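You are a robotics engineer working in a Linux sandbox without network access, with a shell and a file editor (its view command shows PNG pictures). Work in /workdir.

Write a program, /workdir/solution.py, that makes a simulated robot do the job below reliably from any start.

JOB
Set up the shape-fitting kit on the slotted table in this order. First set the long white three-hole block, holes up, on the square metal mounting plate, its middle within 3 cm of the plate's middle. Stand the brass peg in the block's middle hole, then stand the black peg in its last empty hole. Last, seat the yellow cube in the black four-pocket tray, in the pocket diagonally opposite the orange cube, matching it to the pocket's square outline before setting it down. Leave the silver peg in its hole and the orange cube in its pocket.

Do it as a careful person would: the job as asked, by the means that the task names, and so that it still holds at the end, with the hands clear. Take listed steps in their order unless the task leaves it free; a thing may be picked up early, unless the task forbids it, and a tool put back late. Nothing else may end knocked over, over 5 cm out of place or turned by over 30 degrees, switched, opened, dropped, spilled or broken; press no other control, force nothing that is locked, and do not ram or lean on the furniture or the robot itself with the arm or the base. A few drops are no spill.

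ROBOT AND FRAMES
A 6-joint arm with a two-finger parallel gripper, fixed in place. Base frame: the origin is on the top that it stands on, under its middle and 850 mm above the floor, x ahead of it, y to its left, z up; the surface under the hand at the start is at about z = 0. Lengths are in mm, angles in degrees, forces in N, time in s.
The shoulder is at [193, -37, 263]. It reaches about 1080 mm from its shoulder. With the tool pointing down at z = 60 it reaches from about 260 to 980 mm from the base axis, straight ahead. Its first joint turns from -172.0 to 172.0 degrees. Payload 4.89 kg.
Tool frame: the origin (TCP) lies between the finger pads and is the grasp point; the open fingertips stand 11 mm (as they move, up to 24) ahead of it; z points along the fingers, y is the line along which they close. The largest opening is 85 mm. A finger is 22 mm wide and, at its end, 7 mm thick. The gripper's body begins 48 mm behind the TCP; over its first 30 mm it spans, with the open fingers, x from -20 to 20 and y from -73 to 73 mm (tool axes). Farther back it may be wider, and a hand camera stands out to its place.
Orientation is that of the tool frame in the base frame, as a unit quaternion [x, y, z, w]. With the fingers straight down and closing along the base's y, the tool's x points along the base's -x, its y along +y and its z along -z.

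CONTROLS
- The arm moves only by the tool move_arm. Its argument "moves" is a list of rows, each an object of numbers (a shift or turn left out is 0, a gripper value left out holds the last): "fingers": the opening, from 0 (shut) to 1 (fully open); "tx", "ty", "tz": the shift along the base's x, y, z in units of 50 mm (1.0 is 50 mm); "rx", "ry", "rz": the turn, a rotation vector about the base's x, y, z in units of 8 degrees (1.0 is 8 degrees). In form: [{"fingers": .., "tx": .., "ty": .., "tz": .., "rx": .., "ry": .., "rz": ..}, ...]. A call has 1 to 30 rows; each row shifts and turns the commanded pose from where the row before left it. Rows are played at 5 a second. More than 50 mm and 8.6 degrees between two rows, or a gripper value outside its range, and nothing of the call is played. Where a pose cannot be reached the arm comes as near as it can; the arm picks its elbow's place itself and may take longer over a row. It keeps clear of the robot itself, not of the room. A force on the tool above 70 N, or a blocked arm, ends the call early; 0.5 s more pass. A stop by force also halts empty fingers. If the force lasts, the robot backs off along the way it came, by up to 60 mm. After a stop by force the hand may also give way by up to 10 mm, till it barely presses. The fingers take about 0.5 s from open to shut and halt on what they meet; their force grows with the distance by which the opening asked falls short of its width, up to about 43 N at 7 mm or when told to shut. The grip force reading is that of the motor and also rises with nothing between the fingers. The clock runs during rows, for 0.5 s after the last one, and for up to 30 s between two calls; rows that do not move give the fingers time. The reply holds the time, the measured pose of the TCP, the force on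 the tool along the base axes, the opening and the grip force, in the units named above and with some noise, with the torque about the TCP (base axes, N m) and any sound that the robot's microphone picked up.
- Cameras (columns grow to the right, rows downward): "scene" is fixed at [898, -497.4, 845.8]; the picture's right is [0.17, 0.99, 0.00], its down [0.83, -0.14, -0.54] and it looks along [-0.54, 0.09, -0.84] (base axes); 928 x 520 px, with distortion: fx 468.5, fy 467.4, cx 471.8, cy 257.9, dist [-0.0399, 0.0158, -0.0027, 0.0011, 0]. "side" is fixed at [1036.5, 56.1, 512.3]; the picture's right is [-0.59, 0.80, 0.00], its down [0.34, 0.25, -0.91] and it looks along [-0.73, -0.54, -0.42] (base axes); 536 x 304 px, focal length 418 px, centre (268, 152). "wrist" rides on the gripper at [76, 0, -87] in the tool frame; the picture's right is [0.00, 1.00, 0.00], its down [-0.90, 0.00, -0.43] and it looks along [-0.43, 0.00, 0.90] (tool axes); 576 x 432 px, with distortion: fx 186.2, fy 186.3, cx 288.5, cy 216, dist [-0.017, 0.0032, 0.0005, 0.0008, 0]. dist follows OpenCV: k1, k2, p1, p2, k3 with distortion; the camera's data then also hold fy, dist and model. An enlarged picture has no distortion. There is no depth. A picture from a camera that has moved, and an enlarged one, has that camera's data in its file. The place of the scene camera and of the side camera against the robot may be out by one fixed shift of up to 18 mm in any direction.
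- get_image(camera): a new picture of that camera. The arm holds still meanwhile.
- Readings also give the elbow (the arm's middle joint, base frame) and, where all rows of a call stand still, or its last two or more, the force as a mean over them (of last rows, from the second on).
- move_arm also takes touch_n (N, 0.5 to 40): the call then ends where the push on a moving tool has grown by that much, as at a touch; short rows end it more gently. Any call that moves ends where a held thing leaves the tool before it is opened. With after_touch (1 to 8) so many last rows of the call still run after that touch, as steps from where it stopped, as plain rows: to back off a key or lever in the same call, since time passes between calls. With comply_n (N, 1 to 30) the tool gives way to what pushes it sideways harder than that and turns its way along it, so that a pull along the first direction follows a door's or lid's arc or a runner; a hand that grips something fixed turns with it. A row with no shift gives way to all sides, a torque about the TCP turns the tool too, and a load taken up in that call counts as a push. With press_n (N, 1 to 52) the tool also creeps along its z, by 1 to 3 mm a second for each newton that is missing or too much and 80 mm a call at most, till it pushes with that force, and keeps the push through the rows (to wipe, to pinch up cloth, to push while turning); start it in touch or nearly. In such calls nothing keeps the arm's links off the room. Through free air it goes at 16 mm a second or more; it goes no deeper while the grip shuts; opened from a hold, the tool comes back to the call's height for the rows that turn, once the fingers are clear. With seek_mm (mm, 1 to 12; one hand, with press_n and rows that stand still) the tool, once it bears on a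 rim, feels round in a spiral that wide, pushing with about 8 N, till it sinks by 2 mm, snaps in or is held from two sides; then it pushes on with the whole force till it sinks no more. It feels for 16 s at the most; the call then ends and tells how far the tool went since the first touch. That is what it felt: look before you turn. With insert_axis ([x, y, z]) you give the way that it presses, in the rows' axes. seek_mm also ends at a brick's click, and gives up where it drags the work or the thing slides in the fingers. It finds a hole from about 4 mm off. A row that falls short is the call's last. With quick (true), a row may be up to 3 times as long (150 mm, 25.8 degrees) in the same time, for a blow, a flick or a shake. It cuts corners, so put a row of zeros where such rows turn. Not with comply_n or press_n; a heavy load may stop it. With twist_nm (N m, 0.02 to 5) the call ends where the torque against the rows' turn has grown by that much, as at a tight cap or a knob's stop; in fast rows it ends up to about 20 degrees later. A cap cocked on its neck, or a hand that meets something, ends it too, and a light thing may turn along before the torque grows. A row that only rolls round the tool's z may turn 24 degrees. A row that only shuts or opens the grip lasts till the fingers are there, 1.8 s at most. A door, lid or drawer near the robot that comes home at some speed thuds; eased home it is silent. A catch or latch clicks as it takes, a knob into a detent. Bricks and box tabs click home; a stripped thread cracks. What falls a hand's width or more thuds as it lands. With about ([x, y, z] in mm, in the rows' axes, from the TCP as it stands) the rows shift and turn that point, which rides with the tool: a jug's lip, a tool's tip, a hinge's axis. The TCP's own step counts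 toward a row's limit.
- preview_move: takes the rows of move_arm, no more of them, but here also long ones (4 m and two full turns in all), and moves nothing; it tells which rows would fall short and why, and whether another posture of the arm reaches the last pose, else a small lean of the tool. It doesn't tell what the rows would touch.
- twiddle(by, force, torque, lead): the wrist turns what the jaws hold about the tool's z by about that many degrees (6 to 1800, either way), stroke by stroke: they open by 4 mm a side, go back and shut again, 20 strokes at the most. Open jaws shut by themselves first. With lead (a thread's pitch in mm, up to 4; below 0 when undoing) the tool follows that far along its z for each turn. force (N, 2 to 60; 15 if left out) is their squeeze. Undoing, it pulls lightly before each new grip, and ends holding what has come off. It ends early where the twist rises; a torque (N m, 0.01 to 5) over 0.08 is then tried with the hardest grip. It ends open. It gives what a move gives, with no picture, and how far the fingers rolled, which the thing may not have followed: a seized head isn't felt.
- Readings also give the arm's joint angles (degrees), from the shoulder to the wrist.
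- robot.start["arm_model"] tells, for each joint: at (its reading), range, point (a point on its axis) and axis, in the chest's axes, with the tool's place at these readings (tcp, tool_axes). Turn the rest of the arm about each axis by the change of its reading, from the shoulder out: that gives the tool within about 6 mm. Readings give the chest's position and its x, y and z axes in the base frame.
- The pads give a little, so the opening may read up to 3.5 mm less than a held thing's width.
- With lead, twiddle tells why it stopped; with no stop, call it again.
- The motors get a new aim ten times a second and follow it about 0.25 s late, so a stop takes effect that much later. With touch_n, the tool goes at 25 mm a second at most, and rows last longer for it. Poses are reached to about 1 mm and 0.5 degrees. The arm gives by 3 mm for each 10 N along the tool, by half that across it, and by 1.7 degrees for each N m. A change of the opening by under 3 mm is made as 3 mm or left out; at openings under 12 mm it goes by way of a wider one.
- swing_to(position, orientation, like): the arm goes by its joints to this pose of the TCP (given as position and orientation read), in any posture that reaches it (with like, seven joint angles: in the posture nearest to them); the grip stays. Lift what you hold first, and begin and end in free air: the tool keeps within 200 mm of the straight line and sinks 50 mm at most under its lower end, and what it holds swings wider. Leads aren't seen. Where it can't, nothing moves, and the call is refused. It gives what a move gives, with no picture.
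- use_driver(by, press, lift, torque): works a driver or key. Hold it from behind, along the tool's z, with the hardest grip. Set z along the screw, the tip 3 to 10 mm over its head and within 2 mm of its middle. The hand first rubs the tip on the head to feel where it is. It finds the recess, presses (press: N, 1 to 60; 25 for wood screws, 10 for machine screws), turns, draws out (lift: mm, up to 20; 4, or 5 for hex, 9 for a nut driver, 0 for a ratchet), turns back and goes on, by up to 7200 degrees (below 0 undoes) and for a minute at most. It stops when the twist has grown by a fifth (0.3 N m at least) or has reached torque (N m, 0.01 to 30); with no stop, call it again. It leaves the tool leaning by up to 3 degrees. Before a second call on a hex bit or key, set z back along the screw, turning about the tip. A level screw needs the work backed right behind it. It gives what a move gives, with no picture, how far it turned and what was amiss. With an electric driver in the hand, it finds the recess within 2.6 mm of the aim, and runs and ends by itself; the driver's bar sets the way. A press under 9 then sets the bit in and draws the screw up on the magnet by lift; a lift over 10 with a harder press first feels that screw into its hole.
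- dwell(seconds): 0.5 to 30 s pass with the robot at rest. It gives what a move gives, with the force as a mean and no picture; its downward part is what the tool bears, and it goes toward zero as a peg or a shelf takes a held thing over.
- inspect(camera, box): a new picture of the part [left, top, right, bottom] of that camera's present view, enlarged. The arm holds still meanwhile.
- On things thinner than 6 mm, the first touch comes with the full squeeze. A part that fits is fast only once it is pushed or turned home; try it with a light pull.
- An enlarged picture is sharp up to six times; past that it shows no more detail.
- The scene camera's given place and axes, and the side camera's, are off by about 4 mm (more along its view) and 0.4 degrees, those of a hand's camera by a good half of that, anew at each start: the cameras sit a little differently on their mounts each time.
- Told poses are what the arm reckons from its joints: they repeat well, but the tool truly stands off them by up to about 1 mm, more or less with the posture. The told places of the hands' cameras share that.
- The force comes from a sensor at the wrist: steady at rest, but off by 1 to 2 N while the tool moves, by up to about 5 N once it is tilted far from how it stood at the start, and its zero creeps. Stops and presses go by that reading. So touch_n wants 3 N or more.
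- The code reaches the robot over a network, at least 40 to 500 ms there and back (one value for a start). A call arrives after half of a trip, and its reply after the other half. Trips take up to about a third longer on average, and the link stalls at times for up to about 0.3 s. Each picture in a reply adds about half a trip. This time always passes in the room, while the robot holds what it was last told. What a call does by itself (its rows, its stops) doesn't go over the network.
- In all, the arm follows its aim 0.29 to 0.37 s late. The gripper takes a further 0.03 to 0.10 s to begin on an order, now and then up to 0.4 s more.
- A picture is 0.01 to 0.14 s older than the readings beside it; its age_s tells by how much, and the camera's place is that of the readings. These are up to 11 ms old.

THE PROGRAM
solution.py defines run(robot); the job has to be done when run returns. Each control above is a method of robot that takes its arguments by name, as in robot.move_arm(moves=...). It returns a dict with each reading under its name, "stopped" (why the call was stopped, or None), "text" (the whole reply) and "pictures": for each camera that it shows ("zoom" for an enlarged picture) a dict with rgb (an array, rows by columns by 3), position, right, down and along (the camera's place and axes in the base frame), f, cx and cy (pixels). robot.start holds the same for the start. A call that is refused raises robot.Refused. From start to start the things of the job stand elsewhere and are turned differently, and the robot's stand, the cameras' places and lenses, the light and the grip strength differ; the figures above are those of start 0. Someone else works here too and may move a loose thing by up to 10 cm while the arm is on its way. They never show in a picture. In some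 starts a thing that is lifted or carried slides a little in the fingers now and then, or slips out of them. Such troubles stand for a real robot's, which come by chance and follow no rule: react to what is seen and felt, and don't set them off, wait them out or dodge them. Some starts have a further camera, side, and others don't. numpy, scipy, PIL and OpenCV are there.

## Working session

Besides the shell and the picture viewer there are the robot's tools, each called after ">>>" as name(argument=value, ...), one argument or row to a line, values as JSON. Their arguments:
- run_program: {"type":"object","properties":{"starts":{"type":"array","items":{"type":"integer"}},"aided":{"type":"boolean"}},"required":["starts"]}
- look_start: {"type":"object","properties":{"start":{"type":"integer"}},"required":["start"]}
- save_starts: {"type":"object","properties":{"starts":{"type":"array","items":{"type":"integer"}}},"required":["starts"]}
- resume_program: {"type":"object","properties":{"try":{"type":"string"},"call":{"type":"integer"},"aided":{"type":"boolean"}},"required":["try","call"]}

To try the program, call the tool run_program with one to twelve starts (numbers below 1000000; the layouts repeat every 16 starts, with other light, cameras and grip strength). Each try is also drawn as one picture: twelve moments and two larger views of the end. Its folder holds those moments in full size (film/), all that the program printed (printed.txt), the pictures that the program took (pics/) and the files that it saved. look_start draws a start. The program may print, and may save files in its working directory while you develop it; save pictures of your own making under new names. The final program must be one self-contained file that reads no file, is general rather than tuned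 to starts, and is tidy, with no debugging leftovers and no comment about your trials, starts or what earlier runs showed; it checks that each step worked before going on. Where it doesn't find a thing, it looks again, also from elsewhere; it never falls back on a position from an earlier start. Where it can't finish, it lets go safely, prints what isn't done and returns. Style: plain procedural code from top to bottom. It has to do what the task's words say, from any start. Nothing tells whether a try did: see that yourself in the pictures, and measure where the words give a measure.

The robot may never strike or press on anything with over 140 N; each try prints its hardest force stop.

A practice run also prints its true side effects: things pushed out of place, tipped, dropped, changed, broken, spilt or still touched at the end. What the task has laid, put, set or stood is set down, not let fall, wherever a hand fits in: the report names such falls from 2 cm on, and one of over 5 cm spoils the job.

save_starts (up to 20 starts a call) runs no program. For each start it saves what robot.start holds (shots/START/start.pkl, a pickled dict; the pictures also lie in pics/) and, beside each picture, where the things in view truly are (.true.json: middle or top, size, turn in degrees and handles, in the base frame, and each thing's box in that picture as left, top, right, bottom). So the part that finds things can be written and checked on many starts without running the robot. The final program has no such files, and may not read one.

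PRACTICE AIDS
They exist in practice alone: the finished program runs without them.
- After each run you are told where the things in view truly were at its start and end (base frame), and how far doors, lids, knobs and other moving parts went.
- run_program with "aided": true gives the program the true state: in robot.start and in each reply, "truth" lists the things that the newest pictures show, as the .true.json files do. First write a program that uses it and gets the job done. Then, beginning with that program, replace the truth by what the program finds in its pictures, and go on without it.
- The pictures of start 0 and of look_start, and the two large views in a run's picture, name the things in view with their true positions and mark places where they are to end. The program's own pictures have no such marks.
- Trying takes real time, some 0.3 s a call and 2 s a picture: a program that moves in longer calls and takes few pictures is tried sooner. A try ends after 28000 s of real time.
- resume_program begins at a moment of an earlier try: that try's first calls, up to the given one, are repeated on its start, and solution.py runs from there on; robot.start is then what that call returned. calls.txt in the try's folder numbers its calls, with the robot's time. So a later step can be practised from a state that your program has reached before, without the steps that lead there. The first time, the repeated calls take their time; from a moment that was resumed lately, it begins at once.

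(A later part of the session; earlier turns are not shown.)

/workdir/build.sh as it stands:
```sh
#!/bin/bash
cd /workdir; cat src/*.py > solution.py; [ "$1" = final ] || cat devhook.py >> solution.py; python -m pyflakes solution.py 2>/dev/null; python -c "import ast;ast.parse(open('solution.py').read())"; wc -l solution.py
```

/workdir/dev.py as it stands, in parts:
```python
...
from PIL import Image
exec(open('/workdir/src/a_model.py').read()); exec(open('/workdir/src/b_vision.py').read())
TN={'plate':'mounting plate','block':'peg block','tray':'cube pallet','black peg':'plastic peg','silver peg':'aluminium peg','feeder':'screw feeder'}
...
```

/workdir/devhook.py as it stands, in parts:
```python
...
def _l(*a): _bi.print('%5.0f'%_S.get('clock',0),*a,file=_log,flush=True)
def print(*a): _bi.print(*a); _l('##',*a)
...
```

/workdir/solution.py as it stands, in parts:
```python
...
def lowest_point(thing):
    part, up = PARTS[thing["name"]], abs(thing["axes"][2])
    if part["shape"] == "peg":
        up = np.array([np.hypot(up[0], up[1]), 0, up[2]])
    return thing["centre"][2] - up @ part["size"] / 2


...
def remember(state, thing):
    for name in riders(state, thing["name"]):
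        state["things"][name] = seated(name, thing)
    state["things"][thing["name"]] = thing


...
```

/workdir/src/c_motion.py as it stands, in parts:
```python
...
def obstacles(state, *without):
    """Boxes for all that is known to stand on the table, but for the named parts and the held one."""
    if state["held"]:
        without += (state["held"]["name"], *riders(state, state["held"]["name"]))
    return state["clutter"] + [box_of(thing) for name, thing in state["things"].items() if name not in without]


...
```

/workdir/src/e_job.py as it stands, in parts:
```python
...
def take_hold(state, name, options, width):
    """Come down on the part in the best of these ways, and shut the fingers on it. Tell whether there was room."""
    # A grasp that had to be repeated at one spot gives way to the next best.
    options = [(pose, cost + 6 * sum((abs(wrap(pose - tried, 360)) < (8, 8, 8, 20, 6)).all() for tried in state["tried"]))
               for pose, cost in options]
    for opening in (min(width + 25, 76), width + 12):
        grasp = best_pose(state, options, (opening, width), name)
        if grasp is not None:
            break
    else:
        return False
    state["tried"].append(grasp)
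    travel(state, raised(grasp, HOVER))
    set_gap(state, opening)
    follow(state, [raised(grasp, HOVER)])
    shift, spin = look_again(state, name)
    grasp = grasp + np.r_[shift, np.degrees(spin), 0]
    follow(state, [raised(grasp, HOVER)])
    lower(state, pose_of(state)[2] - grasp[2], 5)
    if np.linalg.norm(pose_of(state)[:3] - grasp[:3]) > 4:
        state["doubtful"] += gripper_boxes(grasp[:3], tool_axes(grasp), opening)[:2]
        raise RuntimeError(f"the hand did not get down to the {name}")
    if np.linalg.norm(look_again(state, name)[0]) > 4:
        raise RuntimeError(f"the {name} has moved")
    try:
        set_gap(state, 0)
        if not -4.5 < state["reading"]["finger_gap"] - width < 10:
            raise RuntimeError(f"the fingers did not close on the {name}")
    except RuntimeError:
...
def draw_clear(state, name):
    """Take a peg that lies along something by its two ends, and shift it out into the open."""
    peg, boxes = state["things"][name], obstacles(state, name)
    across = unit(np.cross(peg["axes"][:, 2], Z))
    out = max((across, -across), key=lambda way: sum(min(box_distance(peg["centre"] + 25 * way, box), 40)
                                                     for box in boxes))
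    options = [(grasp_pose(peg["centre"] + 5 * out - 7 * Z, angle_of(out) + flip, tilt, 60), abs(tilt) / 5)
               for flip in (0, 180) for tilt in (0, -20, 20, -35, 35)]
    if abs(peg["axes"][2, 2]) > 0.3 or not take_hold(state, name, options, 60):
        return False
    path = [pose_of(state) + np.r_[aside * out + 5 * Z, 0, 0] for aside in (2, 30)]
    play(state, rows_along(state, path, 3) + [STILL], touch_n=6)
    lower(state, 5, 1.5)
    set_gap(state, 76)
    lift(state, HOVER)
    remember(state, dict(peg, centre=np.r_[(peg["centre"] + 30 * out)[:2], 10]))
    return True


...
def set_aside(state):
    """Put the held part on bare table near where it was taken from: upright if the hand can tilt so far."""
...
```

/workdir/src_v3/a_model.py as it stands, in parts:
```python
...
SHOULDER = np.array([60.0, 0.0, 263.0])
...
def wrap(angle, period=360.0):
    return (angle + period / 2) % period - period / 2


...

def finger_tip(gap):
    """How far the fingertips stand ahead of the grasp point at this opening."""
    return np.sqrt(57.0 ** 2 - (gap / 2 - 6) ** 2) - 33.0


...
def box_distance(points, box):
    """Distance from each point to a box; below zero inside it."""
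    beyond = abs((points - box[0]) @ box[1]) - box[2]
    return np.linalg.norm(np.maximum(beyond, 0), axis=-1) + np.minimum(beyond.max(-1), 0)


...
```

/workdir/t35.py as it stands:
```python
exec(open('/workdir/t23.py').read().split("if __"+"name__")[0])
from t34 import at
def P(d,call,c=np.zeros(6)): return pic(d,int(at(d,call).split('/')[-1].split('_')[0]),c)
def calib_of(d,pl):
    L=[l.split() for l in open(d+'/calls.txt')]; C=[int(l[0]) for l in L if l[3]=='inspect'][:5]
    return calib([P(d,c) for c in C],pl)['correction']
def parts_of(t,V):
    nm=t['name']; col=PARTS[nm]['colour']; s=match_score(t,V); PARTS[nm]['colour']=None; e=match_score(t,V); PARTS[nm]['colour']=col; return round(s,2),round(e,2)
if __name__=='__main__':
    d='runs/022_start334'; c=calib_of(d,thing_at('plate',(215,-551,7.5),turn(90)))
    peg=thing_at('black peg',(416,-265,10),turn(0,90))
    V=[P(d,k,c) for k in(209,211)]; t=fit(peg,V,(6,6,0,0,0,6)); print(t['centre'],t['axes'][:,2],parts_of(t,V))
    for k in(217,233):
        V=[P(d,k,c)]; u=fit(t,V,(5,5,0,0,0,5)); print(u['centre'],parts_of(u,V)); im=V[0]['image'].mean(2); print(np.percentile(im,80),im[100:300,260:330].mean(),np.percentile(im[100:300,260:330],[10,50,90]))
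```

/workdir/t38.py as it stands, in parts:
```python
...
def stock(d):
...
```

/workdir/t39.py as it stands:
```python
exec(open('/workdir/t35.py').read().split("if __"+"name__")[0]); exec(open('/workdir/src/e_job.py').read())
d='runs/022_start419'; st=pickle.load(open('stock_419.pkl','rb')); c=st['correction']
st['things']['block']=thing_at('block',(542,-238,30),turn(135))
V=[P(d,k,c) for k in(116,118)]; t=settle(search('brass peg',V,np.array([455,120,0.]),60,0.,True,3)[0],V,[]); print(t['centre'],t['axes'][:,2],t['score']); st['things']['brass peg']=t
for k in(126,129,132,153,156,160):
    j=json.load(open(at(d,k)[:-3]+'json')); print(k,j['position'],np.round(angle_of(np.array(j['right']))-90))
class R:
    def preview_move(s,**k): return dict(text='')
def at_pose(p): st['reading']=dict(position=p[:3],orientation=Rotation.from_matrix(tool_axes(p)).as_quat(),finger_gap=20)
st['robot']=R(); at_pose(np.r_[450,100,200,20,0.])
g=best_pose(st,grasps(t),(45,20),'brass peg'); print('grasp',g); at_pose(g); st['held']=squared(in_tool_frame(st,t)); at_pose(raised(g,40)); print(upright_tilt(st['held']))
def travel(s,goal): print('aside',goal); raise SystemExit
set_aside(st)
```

```bash
cd /workdir; python - <<'E'
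def sub(f,a,b):
    s=open('src/'+f).read(); assert s.count(a)==1,(f,a,s.count(a)); open('src/'+f,'w').write(s.replace(a,b))
sub('e_job.py','''    options = [(pose, cost + 6 * sum((abs(wrap(pose - tried, 360)) < (8, 8, 8, 20, 6)).all() for tried in state["tried"]))
               for pose, cost in options]
''','''    options = [(pose, cost + 6 * sum(alike(pose, tried) for tried in state["tried"])) for pose, cost in options]
''')
sub('a_model.py','''def finger_tip(gap):''','''def alike(pose, other):
    return np.linalg.norm(pose[:3] - other[:3]) < 10 and abs(wrap(pose[3:] - other[3:])).max() < 12


def finger_tip(gap):''')
E
cat t38.py; cat > t40.py <<'E'
exec(open('/workdir/t39.py').read().replace("set_aside(st)",""))
sp=st['spots']; B=obstacles(st)+st['doubtful']
free=np.min([box_distance(sp,b) for b in B],axis=0)-10; away=np.hypot(*(sp-t['centre'])[:,:2].T); awk=np.maximum(abs(np.hypot(*(sp-SHOULDER)[:,:2].T)-600)-200,0)
c=np.maximum(80-free,0)/3+awk/5+away/10
for k in list(np.argsort(c)[:150:10])+list(np.argsort(away)[:5]): print(sp[k].round(),free[k].round(),c[k].round(1))
print([b[0].round() for b in B])
set_aside(st)
E
OMP_NUM_THREADS=1 python t40.py | tail -24
```

```text
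# replay take_stock of an unaided run from its saved pictures
exec(open('/workdir/t35.py').read().split("if __"+"name__")[0]); exec(open('/workdir/src/e_job.py').read())
def stock(d):
    L=[l.split() for l in open(d+'/calls.txt')]; G=[]
    for l in L:
        if l[3]=='inspect': break
        if l[3]=='get_image': G.append(int(l[0]))
    I=iter([int(l[0]) for l in L if l[3]=='inspect'])
    sc=json.load(open(glob.glob(d+'/pics/000_scene.json')[0])); eye,along=np.array(sc['position']),np.array(sc['along']); aim=angle_of(eye-along*eye[2]/along[2]-SHOULDER)
    g=globals(); g['survey']=lambda s:([P(d,k) for k in G],SHOULDER+450*heading(aim)); g['view_from_above']=g['take_view']=lambda *a,**k:P(d,next(I)); g['follow']=lambda *a:0; g['pose_of']=lambda s:np.zeros(5)
    st=dict(correction=np.zeros(6),things={},clutter=[SLAB],doubtful=[],held=None,tallest=150)
    take_stock(st); return st
if __name__=='__main__':
  for d in sys.argv[1:]:
    st=stock(d); print(d,len(st['spots']),len(st['clutter']),st['tallest'],[(n[:5],t['centre'][:2].round().astype(int).tolist(),round(float(t['score']),2)) for n,t in st['things'].items()],flush=True)
    pickle.dump({k:v for k,v in st.items() if k!='first_views'},open('stock_%s.pkl'%d.split('start')[-1],'wb'))
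grasp [433.1 128.3  26.4  21.4   0. ]
89.99999999700698
[460.  38.   0.] 82.0 9.7
[452.  48.   0.] 74.0 11.5
[530.  38.   0.] 86.0 12.7
[435.  55.   0.] 74.0 14.1
[497.  -7.   0.] 92.0 15.0
[430.  68.   0.] 67.0 16.1
[415.  78.   0.] 70.0 17.1
[410.  90.   0.] 67.0 17.8
[470. -45.   0.] 78.0 18.8
[430.  -5.   0.] 131.0 20.0
[417.  10.   0.] 122.0 21.2
[452. 108.   0.] 22.0 22.0
[400.  28.   0.] 117.0 23.4
[390.  38.   0.] 116.0 24.8
[620. -55.   0.] 74.0 27.6
[450. 118.   0.] 19.0 22.0
[445. 115.   0.] 24.0 20.4
[452. 108.   0.] 22.0 22.0
[462.  98.   0.] 24.0 22.7
[465.  95.   0.] 25.0 22.5
[array([ 18., -50.,  50.]), array([ 655., -245.,   18.]), array([ 549., -352.,   18.]), array([ 535., -126.,   17.]), array([ 429., -232.,   17.]), array([585., 338.,  75.]), array([ 725., -440.,   25.]), array([ 792., -515.,   25.]), array([1007., -194.,   25.]), array([ 884., -493.,   25.]), array([ 542., -239.,    7.]), array([775.,  -4.,   9.]), array([ 542., -238.,   30.]), array([1034., -115.,   25.]), array([487., 138.,  30.]), array([585., 338.,  50.]), array([585., 338.,  30.])]
aside [445.9  32.4  26.4  20.   -0. ]
```

```bash
cd /workdir; cat > t41.py <<'E'
exec(open('/workdir/t38.py').read().split("if __"+"name__")[0])
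_s=search
def search(n,*a,**k):
    r=_s(n,*a,**k); print(n,[(t['centre'][:2].round().astype(int).tolist(),round(float(t['merit']),2)) for t in r]); return r
st=stock('runs/022_start419')
E
OMP_NUM_THREADS=1 python t41.py; cat t23.py | head -20
```

```text
plate [([542, -238], 1.07), ([733, 3], 0.39), ([708, 239], 0.36), ([539, 339], 0.34)]
feeder [([585, 338], 0.96), ([665, 249], 0.56), ([667, -622], 0.52), ([383, -83], 0.52)]
tray [([775, -4], 1.12), ([733, -46], 0.71), ([733, 38], 0.7), ([48, -348], 0.47), ([821, 42], 0.42), ([780, 84], 0.35), ([484, 181], 0.3), ([638, 444], 0.27)]
block [([587, 99], 1.26), ([525, 164], 0.5), ([646, 45], 0.41), ([516, 110], 0.4), ([81, -248], 0.33), ([840, -63], 0.31), ([876, -537], 0.29), ([813, -603], 0.27)]
yellow cube [([1034, -115], 1.33), ([1014, -125], 0.56), ([1022, -96], 0.41), ([725, -440], 0.36), ([1007, -194], 0.36), ([792, -515], 0.35), ([884, -493], 0.33), ([664, 395], 0.24)]
brass peg [([371, 88], 1.1), ([1247, 82], 0.22), ([526, 435], 0.18), ([-139, -338], 0.17), ([487, 138], 0.16), ([670, 412], 0.15), ([229, 362], 0.15), ([454, 350], 0.15)]
black peg [([487, 138], 1.06), ([526, 435], 0.64), ([553, 466], 0.46), ([670, 412], 0.43), ([616, 465], 0.4), ([687, 392], 0.34), ([229, 362], 0.33), ([1130, 102], 0.3)]
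spare cube [([725, -440], 1.18), ([792, -515], 1.17), ([1007, -194], 1.17), ([884, -493], 1.07), ([664, 395], 0.67), ([976, -155], 0.48), ([279, 399], 0.46), ([758, -482], 0.42)]
exec(open('/workdir/t9.py').read()); exec(open('/workdir/src/c_motion.py').read()); exec(open('/workdir/src/d_looking.py').read())
np.set_printoptions(precision=1,suppress=True,linewidth=200)
def pic(d,n,corr=np.zeros(6)):
    f=glob.glob('%s/pics/%03d_*.json'%(d,n))[0]; j=json.load(open(f)); j['rgb']=np.array(Image.open(f[:-4]+'png').convert('RGB'))
    return make_view(j,corr,[])
if __name__=='__main__':
    d='runs/014_start100'
    pl=calib([pic(d,n) for n in(53,55,58,60,63)],thing_at('plate',(348,-215,7.5),turn(0))); c=pl['correction']; print(pl['score'],c)
    tray=thing_at('tray',(350,-545,9),turn(0)); ims=[]
    for a,b,names in((266,268,['orange cube']),(274,277,['orange cube']),(312,315,['orange cube','yellow cube']),(323,326,['orange cube','yellow cube']),(332,334,['orange cube','yellow cube'])):
        V_=[pic(d,n,c) for n in(a,b)]
        t=settle(tray,V_,[],(0*X,4*X,-4*X,4*Y,-4*Y)); P=fit_contents(t,names,V_,[]); t2=settle(t,V_,[box_of(p) for p in P])
        print(a,t['score'],t['centre'],[p['score'] for p in P],t2['score'],t2['centre'])
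        ims+=[draw(v,[t2],[box_of(p) for p in P]) for v in V_]
    sheet(ims[:2]+ims[4:],'pics/f.png',4,(432,324))
```

```bash
cd /workdir; cat >> devhook.py <<'E'
_sa=set_aside
def set_aside(s):
    n=s['held']['name']; c=s['things'][n]['centre'].copy(); _sa(s); d=s['things'][n]['centre']
    _l('@@ aside',n,c,'->',d,'free %.0f'%min(box_distance(d*(1,1,0),b) for b in obstacles(s,n)),'spots',len(s['spots']),'clutter',len(s['clutter']))
E
./build.sh; awk 'length>120' src/*.py
```

```text
1316 solution.py
```

>>> run_program(
  starts=[3004,3005,3011,2019,2014,2030],
  aided=true,
)

```text
start 3004: the program ran to its end; ended at 835 s after 387 calls; force stops 0; side effects: none; picture: runs/023_start3004/film.png
truly, at the start (base frame, mm): peg block middle [558.0, -348.0, 15.0], turned 0.0 degrees; mounting plate top [348.0, -215.0, 15.0], turned 0.0 degrees; brass peg middle [700.0, -325.0, 30.0], turned 0.0 degrees; peg block's middle hole top [558.0, -348.0, 5.0], turned 0.0 degrees; plastic peg middle [485.0, -597.0, 30.0], turned -159.0 degrees; peg block's right hole top [603.0, -348.0, 5.0], turned 0.0 degrees; yellow cube middle [62.0, -663.0, 25.0], turned 75.0 degrees; pallet's back right pocket top [379.0, -516.0, 4.0], turned 0.0 degrees; orange cube middle [320.0, -575.0, 29.0], turned 0.0 degrees; cube pallet middle [350.0, -545.0, 9.0], turned 0.0 degrees; aluminium peg middle [513.0, -348.0, 35.0], turned 0.0 degrees; blue cube middle [51.0, -575.0, 25.0], turned 3.0 degrees; red cube middle [76.0, -202.0, 25.0], turned -22.0 degrees
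truly, at the end (base frame, mm): peg block middle [349.0, -213.0, 30.0], turned 0.0 degrees; mounting plate top [348.0, -215.0, 15.0], turned 0.0 degrees; brass peg middle [349.0, -214.0, 50.0], turned -152.0 degrees; peg block's middle hole top [349.0, -213.0, 20.0], turned 0.0 degrees; plastic peg middle [394.0, -214.0, 50.0], turned 30.0 degrees; peg block's right hole top [394.0, -213.0, 20.0], turned 0.0 degrees; yellow cube middle [380.0, -516.0, 29.0], turned 90.0 degrees; pallet's back right pocket top [380.0, -516.0, 4.0], turned 0.0 degrees; aluminium peg middle [304.0, -213.0, 50.0], turned 0.0 degrees; red cube middle [76.0, -202.0, 25.0], turned -22.0 degrees
truly, parts that move: feeder power switch turns from -12 (shut) to 12 (open) degrees: -12 at the start, -12 to -12 on the way, -12 at the end; hopper lid turns from 0 (shut) to 110 (open) degrees: -0 at the start, -0 to -0 on the way, -0 at the end; emergency stop button slides from 0 (shut) to 5 (open) mm: 0 at the start, 0 to 0 on the way, 0 at the end; pendant power button slides from 0 (shut) to 2 (open) mm: -0 at the start, -0 to -0 on the way, -0 at the end; upper table drawer slides from 0 (shut) to 360 (open) mm: 0 at the start, 0 to 0 on the way, 0 at the end
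The block is in place.
Trouble: the brass peg slipped out of the fingers.
The brass peg was put down, to be taken afresh.
The brass peg is in place.
Trouble: the black peg slipped out of the fingers.
The black peg was put down, to be taken afresh.
The black peg was put down, to be taken afresh.
The black peg is in place.
The yellow cube is in place.
The kit is set up.

start 3005: the program ran to its end; ended at 687 s after 311 calls; force stops 0; side effects: none; picture: runs/023_start3005/film.png
truly, at the start (base frame, mm): peg block middle [433.0, -145.0, 15.0], turned 90.0 degrees; mounting plate top [215.0, -501.0, 15.0], turned 90.0 degrees; brass peg middle [325.0, -150.0, 30.0], turned 90.0 degrees; peg block's middle hole top [433.0, -145.0, 5.0], turned 90.0 degrees; plastic peg middle [497.0, -175.0, 30.0], turned -127.0 degrees; peg block's right hole top [433.0, -100.0, 5.0], turned 90.0 degrees; yellow cube middle [710.0, -569.0, 25.0], turned -135.0 degrees; pallet's back right pocket top [516.0, -470.0, 4.0], turned 90.0 degrees; hopper lid middle [653.0, -121.0, 148.0], turned to -0.0 degrees (shut 0.0, open 110.0); feeder power switch middle [571.0, -141.0, 115.0], turned to -12.0 degrees (shut -12.0, open 12.0); socket screw middle [610.0, -126.0, 104.0], turned 173.0 degrees; socket screw middle [645.0, -97.0, 104.0], turned 125.0 degrees; socket screw middle [654.0, -151.0, 104.0], turned 95.0 degrees; screw feeder middle [670.0, -121.0, 75.0], turned 90.0 degrees; feeder cord middle [555.0, -20.0, 14.0]; aluminium peg middle [433.0, -190.0, 35.0], turned 90.0 degrees
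truly, at the end (base frame, mm): peg block middle [214.0, -502.0, 30.0], turned 90.0 degrees; mounting plate top [215.0, -501.0, 15.0], turned 90.0 degrees; brass peg middle [214.0, -502.0, 50.0], turned -77.0 degrees; peg block's middle hole top [214.0, -502.0, 20.0], turned 90.0 degrees; plastic peg middle [214.0, -457.0, 50.0], turned -118.0 degrees; peg block's right hole top [214.0, -457.0, 20.0], turned 90.0 degrees; yellow cube middle [515.0, -470.0, 29.0], turned -180.0 degrees; pallet's back right pocket top [516.0, -470.0, 4.0], turned 90.0 degrees; aluminium peg middle [214.0, -547.0, 50.0], turned 90.0 degrees; cube pallet middle [545.0, -500.0, 9.0], turned 90.0 degrees; red cube middle [202.0, -774.0, 25.0], turned 68.0 degrees; orange cube middle [575.0, -529.0, 29.0], turned 90.0 degrees
truly, parts that move: hopper lid turns from 0 (shut) to 110 (open) degrees: -0 at the start, -0 to -0 on the way, -0 at the end; feeder power switch turns from -12 (shut) to 12 (open) degrees: -12 at the start, -12 to -12 on the way, -12 at the end; pendant power button slides from 0 (shut) to 2 (open) mm: -0 at the start, -0 to -0 on the way, -0 at the end; emergency stop button slides from 0 (shut) to 5 (open) mm: 0 at the start, 0 to 0 on the way, 0 at the end
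The block is in place.
Trouble: the brass peg slipped out of the fingers.
The brass peg was put down, to be taken afresh.
The brass peg is in place.
Trouble: the black peg slipped out of the fingers.
The black peg is in place.
The yellow cube is in place.
The kit is set up.

start 3011: the program ran to its end; ended at 883 s after 429 calls; force stops 0; side effects: none; picture: runs/023_start3011/film.png
truly, at the start (base frame, mm): peg block middle [586.0, 99.0, 15.0], turned 135.0 degrees; mounting plate top [542.0, -238.0, 15.0], turned 135.0 degrees; brass peg middle [371.0, 88.0, 30.0], turned 135.0 degrees; peg block's middle hole top [586.0, 99.0, 5.0], turned 135.0 degrees; plastic peg middle [486.0, 139.0, 30.0], turned -107.0 degrees; peg block's right hole top [555.0, 131.0, 5.0], turned 135.0 degrees; yellow cube middle [1033.0, -114.0, 25.0], turned -159.0 degrees; pallet's back right pocket top [733.0, -4.0, 4.0], turned 135.0 degrees; feeder power switch middle [539.0, 268.0, 115.0], turned to -12.0 degrees (shut -12.0, open 12.0); hopper lid middle [583.0, 340.0, 148.0], turned to -0.0 degrees (shut 0.0, open 110.0); socket screw middle [560.0, 352.0, 104.0], turned 170.0 degrees; socket screw middle [556.0, 306.0, 104.0], turned -142.0 degrees; feeder cord middle [442.0, 343.0, 14.0]; socket screw middle [605.0, 320.0, 104.0], turned 140.0 degrees; feeder plug middle [539.0, 454.0, 29.0], turned 135.0 degrees; screw feeder middle [595.0, 353.0, 75.0], turned 135.0 degrees
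truly, at the end (base frame, mm): peg block middle [542.0, -238.0, 30.0], turned 135.0 degrees; mounting plate top [542.0, -238.0, 15.0], turned 135.0 degrees; brass peg middle [542.0, -238.0, 50.0], turned -5.0 degrees; peg block's middle hole top [542.0, -238.0, 20.0], turned 135.0 degrees; plastic peg middle [511.0, -206.0, 50.0], turned 11.0 degrees; peg block's right hole top [510.0, -206.0, 20.0], turned 135.0 degrees; yellow cube middle [732.0, -3.0, 29.0], turned -45.0 degrees; pallet's back right pocket top [733.0, -4.0, 4.0], turned 135.0 degrees; aluminium peg middle [574.0, -270.0, 50.0], turned 135.0 degrees; cube pallet middle [774.0, -4.0, 9.0], turned 135.0 degrees; orange cube middle [816.0, -4.0, 29.0], turned 135.0 degrees; red cube middle [725.0, -440.0, 25.0], turned 113.0 degrees
truly, parts that move: feeder power switch turns from -12 (shut) to 12 (open) degrees: -12 at the start, -12 to -12 on the way, -12 at the end; hopper lid turns from 0 (shut) to 110 (open) degrees: -0 at the start, -0 to -0 on the way, -0 at the end; emergency stop button slides from 0 (shut) to 5 (open) mm: 0 at the start, 0 to 0 on the way, 0 at the end
The block is in place.
Trouble: the brass peg slipped out of the fingers.
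Trouble: the brass peg is not where it was.
The brass peg was put down, to be taken afresh.
The brass peg is in place.
Trouble: the black peg slipped out of the fingers.
The black peg was put down, to be taken afresh.
The black peg was put down, to be taken afresh.
The black peg is in place.
The yellow cube is in place.
The kit is set up.

start 2019: the program ran to its end; ended at 680 s after 347 calls; force stops 0; side effects: none; picture: runs/023_start2019/film.png
truly, at the start (base frame, mm): peg block middle [586.0, 99.0, 15.0], turned 135.0 degrees; mounting plate top [542.0, -238.0, 15.0], turned 135.0 degrees; brass peg middle [371.0, 88.0, 30.0], turned 135.0 degrees; peg block's middle hole top [586.0, 99.0, 5.0], turned 135.0 degrees; plastic peg middle [486.0, 139.0, 30.0], turned -107.0 degrees; peg block's right hole top [555.0, 131.0, 5.0], turned 135.0 degrees; yellow cube middle [1033.0, -114.0, 25.0], turned -159.0 degrees; pallet's back right pocket top [733.0, -4.0, 4.0], turned 135.0 degrees; aluminium peg middle [618.0, 68.0, 35.0], turned 135.0 degrees
truly, at the end (base frame, mm): peg block middle [542.0, -238.0, 30.0], turned 134.0 degrees; mounting plate top [542.0, -238.0, 15.0], turned 135.0 degrees; brass peg middle [542.0, -238.0, 50.0], turned 2.0 degrees; peg block's middle hole top [542.0, -238.0, 20.0], turned 134.0 degrees; plastic peg middle [511.0, -206.0, 50.0], turned -108.0 degrees; peg block's right hole top [511.0, -206.0, 20.0], turned 134.0 degrees; yellow cube middle [734.0, -3.0, 29.0], turned 46.0 degrees; pallet's back right pocket top [733.0, -4.0, 4.0], turned 135.0 degrees; aluminium peg middle [573.0, -271.0, 50.0], turned 142.0 degrees; cube pallet middle [774.0, -4.0, 9.0], turned 135.0 degrees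; red cube middle [725.0, -440.0, 25.0], turned 113.0 degrees; orange cube middle [816.0, -4.0, 29.0], turned 135.0 degrees
truly, parts that move: feeder power switch turns from -12 (shut) to 12 (open) degrees: -12 at the start, -12 to -12 on the way, -12 at the end; hopper lid turns from 0 (shut) to 110 (open) degrees: -0 at the start, -0 to -0 on the way, -0 at the end; emergency stop button slides from 0 (shut) to 5 (open) mm: 0 at the start, 0 to 0 on the way, 0 at the end
Trouble: the block slipped out of the fingers.
The block is in place.
Trouble: the brass peg slipped out of the fingers.
Trouble: the brass peg slipped out of the fingers.
The brass peg is in place.
Trouble: the black peg slipped out of the fingers.
The black peg is in place.
Trouble: the yellow cube slipped out of the fingers.
The yellow cube is in place.
The kit is set up.

start 2014: the program ran to its end; ended at 645 s after 299 calls; force stops 0; side effects: none; picture: runs/023_start2014/film.png
truly, at the start (base frame, mm): peg block middle [350.0, -391.0, 15.0], turned 90.0 degrees; mounting plate top [215.0, -551.0, 15.0], turned 90.0 degrees; brass peg middle [325.0, -200.0, 30.0], turned 90.0 degrees; peg block's middle hole top [350.0, -391.0, 5.0], turned 90.0 degrees; plastic peg middle [508.0, -193.0, 30.0], turned -125.0 degrees; peg block's right hole top [350.0, -346.0, 5.0], turned 90.0 degrees; yellow cube middle [471.0, -650.0, 25.0], turned 90.0 degrees; pallet's back right pocket top [516.0, -520.0, 4.0], turned 90.0 degrees; hopper lid middle [653.0, -171.0, 148.0], turned to -0.0 degrees (shut 0.0, open 110.0); socket screw middle [645.0, -147.0, 104.0], turned 125.0 degrees; socket screw middle [610.0, -176.0, 104.0], turned 173.0 degrees; feeder power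 switch middle [571.0, -191.0, 115.0], turned to -12.0 degrees (shut -12.0, open 12.0); socket screw middle [654.0, -201.0, 104.0], turned 95.0 degrees; screw feeder middle [670.0, -171.0, 75.0], turned 90.0 degrees; feeder plug middle [702.0, -60.0, 29.0], turned 90.0 degrees; feeder cord middle [555.0, -70.0, 14.0]
truly, at the end (base frame, mm): peg block middle [214.0, -551.0, 30.0], turned 96.0 degrees; mounting plate top [215.0, -551.0, 15.0], turned 90.0 degrees; brass peg middle [214.0, -551.0, 50.0], turned 101.0 degrees; peg block's middle hole top [214.0, -551.0, 20.0], turned 96.0 degrees; plastic peg middle [210.0, -507.0, 50.0], turned 168.0 degrees; peg block's right hole top [209.0, -507.0, 20.0], turned 96.0 degrees; yellow cube middle [516.0, -520.0, 29.0], turned 90.0 degrees; pallet's back right pocket top [516.0, -520.0, 4.0], turned 90.0 degrees; aluminium peg middle [219.0, -596.0, 50.0], turned 125.0 degrees; red cube middle [202.0, -824.0, 25.0], turned 68.0 degrees; cube pallet middle [545.0, -550.0, 9.0], turned 90.0 degrees; orange cube middle [576.0, -579.0, 29.0], turned 90.0 degrees
truly, parts that move: hopper lid turns from 0 (shut) to 110 (open) degrees: -0 at the start, -0 to -0 on the way, -0 at the end; feeder power switch turns from -12 (shut) to 12 (open) degrees: -12 at the start, -12 to -12 on the way, -12 at the end
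Trouble: the block slipped out of the fingers.
The block is in place.
Trouble: the brass peg slipped out of the fingers.
The brass peg is in place.
Trouble: the black peg slipped out of the fingers.
The black peg is in place.
Trouble: the yellow cube slipped out of the fingers.
The yellow cube is in place.
The kit is set up.

start 2030: the program ran to its end; ended at 567 s after 296 calls; force stops 0; side effects: none; picture: runs/023_start2030/film.png
truly, at the start (base frame, mm): peg block middle [350.0, -391.0, 15.0], turned 90.0 degrees; mounting plate top [215.0, -552.0, 15.0], turned 90.0 degrees; brass peg middle [325.0, -200.0, 30.0], turned 90.0 degrees; peg block's middle hole top [350.0, -391.0, 5.0], turned 90.0 degrees; plastic peg middle [508.0, -193.0, 30.0], turned -125.0 degrees; peg block's right hole top [350.0, -346.0, 5.0], turned 90.0 degrees; yellow cube middle [471.0, -650.0, 25.0], turned 90.0 degrees; pallet's back right pocket top [516.0, -521.0, 4.0], turned 90.0 degrees; aluminium peg middle [350.0, -436.0, 35.0], turned 90.0 degrees; red cube middle [202.0, -824.0, 25.0], turned 68.0 degrees
truly, at the end (base frame, mm): peg block middle [215.0, -552.0, 30.0], turned 84.0 degrees; mounting plate top [215.0, -552.0, 15.0], turned 90.0 degrees; brass peg middle [215.0, -553.0, 50.0], turned 17.0 degrees; peg block's middle hole top [215.0, -552.0, 20.0], turned 84.0 degrees; plastic peg middle [220.0, -508.0, 50.0], turned -128.0 degrees; peg block's right hole top [220.0, -507.0, 20.0], turned 84.0 degrees; yellow cube middle [516.0, -520.0, 29.0], turned 90.0 degrees; pallet's back right pocket top [516.0, -521.0, 4.0], turned 90.0 degrees; aluminium peg middle [211.0, -597.0, 50.0], turned 62.0 degrees; red cube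 middle [202.0, -824.0, 25.0], turned 68.0 degrees; cube pallet middle [545.0, -550.0, 9.0], turned 90.0 degrees; orange cube middle [575.0, -580.0, 29.0], turned 90.0 degrees
truly, parts that move: feeder power switch turns from -12 (shut) to 12 (open) degrees: -12 at the start, -12 to -12 on the way, -12 at the end; hopper lid turns from 0 (shut) to 110 (open) degrees: -0 at the start, -0 to -0 on the way, -0 at the end
Trouble: the block slipped out of the fingers.
The block is in place.
Trouble: the brass peg slipped out of the fingers.
The brass peg is in place.
Trouble: the black peg slipped out of the fingers.
The black peg is in place.
Trouble: the yellow cube slipped out of the fingers.
The yellow cube is in place.
The kit is set up.
```

```bash
cd /workdir; grep -h "@@ aside\|stop" runs/023_*/log.txt | grep -v "touch" | cut -c1-170; echo; grep -n -A32 "slipped" runs/023_start3011/log.txt | grep -v "search\|line \|route" | head -75 | cut -c1-170
```

```text
  238    stop [215.0, -554.6, 43.2] [0.2, -0.3, -2.9] stopped in row 8: the force on the tool changed by as much as was aske
  372    stop [214.2, -551.1, 74.0] [-0.4, -0.2, -1.6] stopped in row 17: the force on the tool changed by as much as was ask
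  482    stop [209.6, -505.8, 73.9] [-0.2, -0.6, 0.4] stopped in row 18: the force on the tool changed by as much as was ask
  616    stop [515.8, -519.3, 47.8] [0.0, -0.6, 1.0] stopped in row 15: the force on the tool changed by as much as was ask
  212    stop [545.6, -242.2, 50.7] [0.6, 0.1, -3.2] stopped in row 7: the force on the tool changed by as much as was aske
  326    stop [562.1, -242.6, 149.3] [0.9, 0.5, 0.2] stopped in row 4: the held thing left the tool; the commanded pose is 
  407    stop [541.4, -237.8, 75.5] [1.0, 0.4, 0.3] stopped in row 18: the force on the tool changed by as much as was ask
  522    stop [510.5, -205.3, 75.5] [0.9, 0.2, 0.8] stopped in row 17: the force on the tool changed by as much as was ask
  654    stop [734.3, -3.1, 46.2] [1.0, 0.1, 0.6] stopped in row 13: the force on the tool changed by as much as was ask
  213    stop [215.1, -552.4, 48.0] [0.4, 0.0, -2.3] stopped in row 8: the force on the tool changed by as much as was aske
  313    stop [215.7, -552.3, 73.2] [1.0, -0.3, 0.2] stopped in row 16: the force on the tool changed by as much as was ask
  439    stop [219.7, -508.7, 73.4] [0.7, -0.7, 0.6] stopped in row 15: the force on the tool changed by as much as was ask
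  540    stop [515.7, -521.0, 46.5] [0.1, -0.7, 1.1] stopped in row 11: the force on the tool changed by as much as was ask
  187    stop [342.2, -213.1, 42.2] [0.0, 0.6, -2.4] stopped in row 8: the force on the tool changed by as much as was aske
  375    stop [474.5, -413.9, 49.4] [-0.8, 0.0, 0.2] stopped in row 5: the force on the tool changed by as much as was aske
  378 @@ aside brass peg [ 495.3 -229.5   10. ] -> [ 482.9 -399.3   30. ] free 96 spots 550 clutter 8
  433    stop [349.0, -214.0, 73.6] [0.8, -0.9, -0.1] stopped in row 17: the force on the tool changed by as much as was ask
  628    stop [375.8, -396.0, 28.2] [0.8, 0.4, 3.0] stopped in row 4: the force on the tool changed by as much as was aske
  632 @@ aside black peg [ 358.  -289.6   24.9] -> [ 356.2 -396.    10. ] free 86 spots 550 clutter 8
  681    stop [339.5, -396.3, 50.0] [-0.3, -0.1, -0.9] stopped in row 16: the force on the tool changed by as much as was ask
  685 @@ aside black peg [ 355.6 -399.5   10. ] -> [ 356.2 -396.3   30. ] free 87 spots 550 clutter 8
  741    stop [394.6, -213.6, 73.7] [0.0, 0.3, 0.5] stopped in row 16: the force on the tool changed by as much as was ask
  808    stop [379.9, -516.4, 51.7] [0.4, -0.3, 1.2] stopped in row 14: the force on the tool changed by as much as was ask
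  202    stop [214.1, -477.8, 42.8] [-0.2, -0.4, -2.4] stopped in row 8: the force on the tool changed by as much as was aske
  335    stop [358.9, -504.9, 23.4] [-0.4, -0.6, 0.5] stopped in row 4: the force on the tool changed by as much as was aske
  389    stop [392.2, -494.9, 50.8] [-1.3, -1.0, 0.4] stopped in row 16: the force on the tool changed by as much as was ask
  393 @@ aside brass peg [ 356.5 -505.3   10. ] -> [ 395.2 -511.6   30. ] free 86 spots 558 clutter 10
  446    stop [214.3, -502.4, 74.2] [-0.2, -1.1, 0.8] stopped in row 15: the force on the tool changed by as much as was ask
  501    stop [277.0, -324.9, 143.8] [0.1, -0.8, 0.3] stopped in row 25: the held thing left the tool; the commanded pose is
  589    stop [214.2, -456.9, 73.5] [0.0, -0.8, 1.0] stopped in row 17: the force on the tool changed by as much as was ask
  657    stop [514.5, -469.6, 46.7] [-0.5, -0.6, 1.4] stopped in row 10: the force on the tool changed by as much as was ask
  180    stop [542.2, -237.5, 42.8] [0.5, 0.5, -3.4] stopped in row 8: the force on the tool changed by as much as was aske
  367    stop [741.1, -172.7, 50.0] [-0.9, -0.7, 0.0] stopped in row 16: the force on the tool changed by as much as was ask
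  371 @@ aside brass peg [ 707.1 -208.4   11.6] -> [ 754.1 -183.6   30. ] free 94 spots 564 clutter 10
  419    stop [541.9, -237.3, 74.1] [-0.2, 0.6, 0.6] stopped in row 17: the force on the tool changed by as much as was ask
  681    stop [446.7, -24.4, 29.2] [-0.1, 0.7, -0.3] stopped in row 4: the force on the tool changed by as much as was aske
  685 @@ aside black peg [ 455.9 -333.9   10. ] -> [460.8 -36.3  10. ] free 100 spots 564 clutter 10
  737    stop [454.0, -21.2, 49.9] [-1.8, 0.5, -0.8] stopped in row 16: the force on the tool changed by as much as was ask
  740 @@ aside black peg [460.  -38.8  11.9] -> [462.5 -35.9  30. ] free 99 spots 564 clutter 10
  789    stop [510.7, -205.3, 73.5] [0.0, 0.2, -0.3] stopped in row 18: the force on the tool changed by as much as was ask
  855    stop [734.7, -5.3, 49.1] [1.1, 0.0, 0.1] stopped in row 12: the force on the tool changed by as much as was ask

35:  235 ## Trouble: the brass peg slipped out of the fingers.
36-  244 confirm #41 True silver peg [ 573.1 -269.3   50. ] y134 up1.00 s0.70 ERR [-0.9  0.7  0. ] tilt0 bl0.72 si0.70 si0.18 bl0.78 bl0.78
37-  250 confirm #43 False brass peg [ 639.6 -175.7   30. ] y-46 up1.00 s0.14 ERR [  6.6 -17.7  20. ] tilt90 
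50-  280 confirm #49 True brass peg [ 632.5 -156.6   10. ] y136 up0.00 s0.80 ERR [-0.5  1.4  0. ] tilt90 
51-  280  pose None None
52-  280  pose None None
53-  280  pose [ 635.5 -152.7   21.7   52.6    0. ] 12.5
54-  288  again #50 brass peg [ 633.4 -157.    10. ] y129 up0.00 s0.96 ERR [0.4 1.  0. ] tilt90
55-  293  lower False [ 637.4 -152.9   21.    53.     0. ] [0.2, 1.0, -0.1]
56-  293 ## Trouble: the brass peg is not where it was.
57-  302 confirm #53 True silver peg [ 573.  -269.2   50. ] y134 up1.00 s0.71 ERR [-1.   0.8  0. ] tilt0 bl0.73 si0.70 si0.17 bl0.79 bl0.79
58-  309 confirm #55 False brass peg [ 633.  -155.9   10. ] y151 up0.00 s0.00 ERR [-74.   53.1   0. ] tilt90 
--
112:  475 ## Trouble: the black peg slipped out of the fingers.
113-  483 confirm #84 True silver peg [ 573.3 -269.4   50. ] y134 up1.00 s0.74 ERR [-0.7  0.6  0. ] tilt0 bl0.71 br0.72 si0.73 br0.72 si0.43 bl0.85 bl0.85 bl0.85 br0.73
114-  491 confirm #86 False black peg [ 509.3 -266.    30. ] y-46 up1.00 s0.23 ERR [8.3 8.  5. ] tilt90 
123-  516 confirm #92 True black peg [ 502.5 -273.1   25. ] y-40 up-0.00 s0.79 ERR [1.5 0.9 0. ] tilt90 
124-  516  pose None None
125-  516  pose None None
126-  516  pose [ 499.2 -277.    36.7 -130.2    0. ] 3.0
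127-  526  again #93 black peg [ 501.4 -272.4   25. ] y-40 up-0.00 s1.00 ERR [0.4 1.6 0. ] tilt90
128-  531  lower False [ 498.2 -276.    36.4 -130.3   -0.3] [0.6, 0.6, -0.2]
129-  531  again #94 black peg [ 501.  -272.9   25. ] y-40 up-0.00 s1.00 ERR [0.  1.1 0. ] tilt90
130-  538  lower False [ 479.3 -299.1   36.9 -130.3   -0.2] [-0.1, 0.3, -0.4]
131-  550 confirm #96 True silver peg [ 573.2 -269.6   50. ] y134 up1.00 s0.71 ERR [-0.8  0.4  0. ] tilt0 bl0.66 br0.67 si0.71 br0.67 si0.40 bl0.79 bl0.80 bl0.80 br0.67
132-  558 confirm #98 True black peg [ 480.9 -299.    19.1] y-40 up-0.06 s0.75 ERR [-0.1 -1.  -5.9] tilt90 
133-  558  pose None None
134-  558  pose None None
135-  558  pose [ 475.3 -305.8   33.5 -129.4  -20. ] 0.9
136-  568  again #99 black peg [ 481.1 -297.9   19.1] y-40 up-0.06 s0.82 ERR [ 0.1  0.1 -5.9] tilt90
137-  573  lower False [ 475.5 -305.    32.8 -129.8  -20. ] [0.6, 0.3, -1.0]
138-  573  again #100 black peg [ 481.  -298.9   19.1] y-40 up-0.06 s0.86 ERR [-0.  -0.9 -5.9] tilt90
139-  575    SHORT [ 475.5 -305.    32.8] [476.0, -306.3, 35.7] clock: 574.9 position: [476.0, -306.3, 35.7] orientation: [0.893, 0.416, 0.156, -0.068] ft_force: [0.1, -3
140-  578    SHORT [ 456.9 -329.5   40.7] [456.5, -328.6, 37.8] clock: 578.3 position: [456.5, -328.6, 37.8] orientation: [0.892, 0.418, 0.153, -0.078] ft_force: [0.4, 0.
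141-  580  lower False [ 456.6 -328.4   33.7 -129.7  -19.8] [0.9, 0.6, -1.1]
142-  593 confirm #102 True silver peg [ 573.3 -269.4   50. ] y134 up1.00 s0.71 ERR [-0.7  0.6  0. ] tilt0 bl0.77 br0.74 si0.70 br0.74 si0.11 bl0.95 bl0.95 bl0.95 br0.73
143-  601 confirm #104 False black peg [ 469.3 -318.2   10. ] y-42 up-0.06 s0.29 ERR [13.3 16.8 -0. ] tilt90 
```

```bash
cd /workdir; python - <<'E'
def sub(f,a,b):
    s=open('src/'+f).read(); assert s.count(a)==1,(f,a,s.count(a)); open('src/'+f,'w').write(s.replace(a,b))
sub('e_job.py','''    remember(state, dict(peg, centre=np.r_[(peg["centre"] + 30 * out)[:2], 10]))
''','''    remember(state, dict(peg, centre=peg["centre"] + 30 * out + max(-lowest_point(peg), 0) * Z))
''')
E
./build.sh final; awk 'length>120' solution.py; cp solution.py cand_v4.py; rm -rf src_v4; cp -r src src_v4
```

```text
1195 solution.py
```

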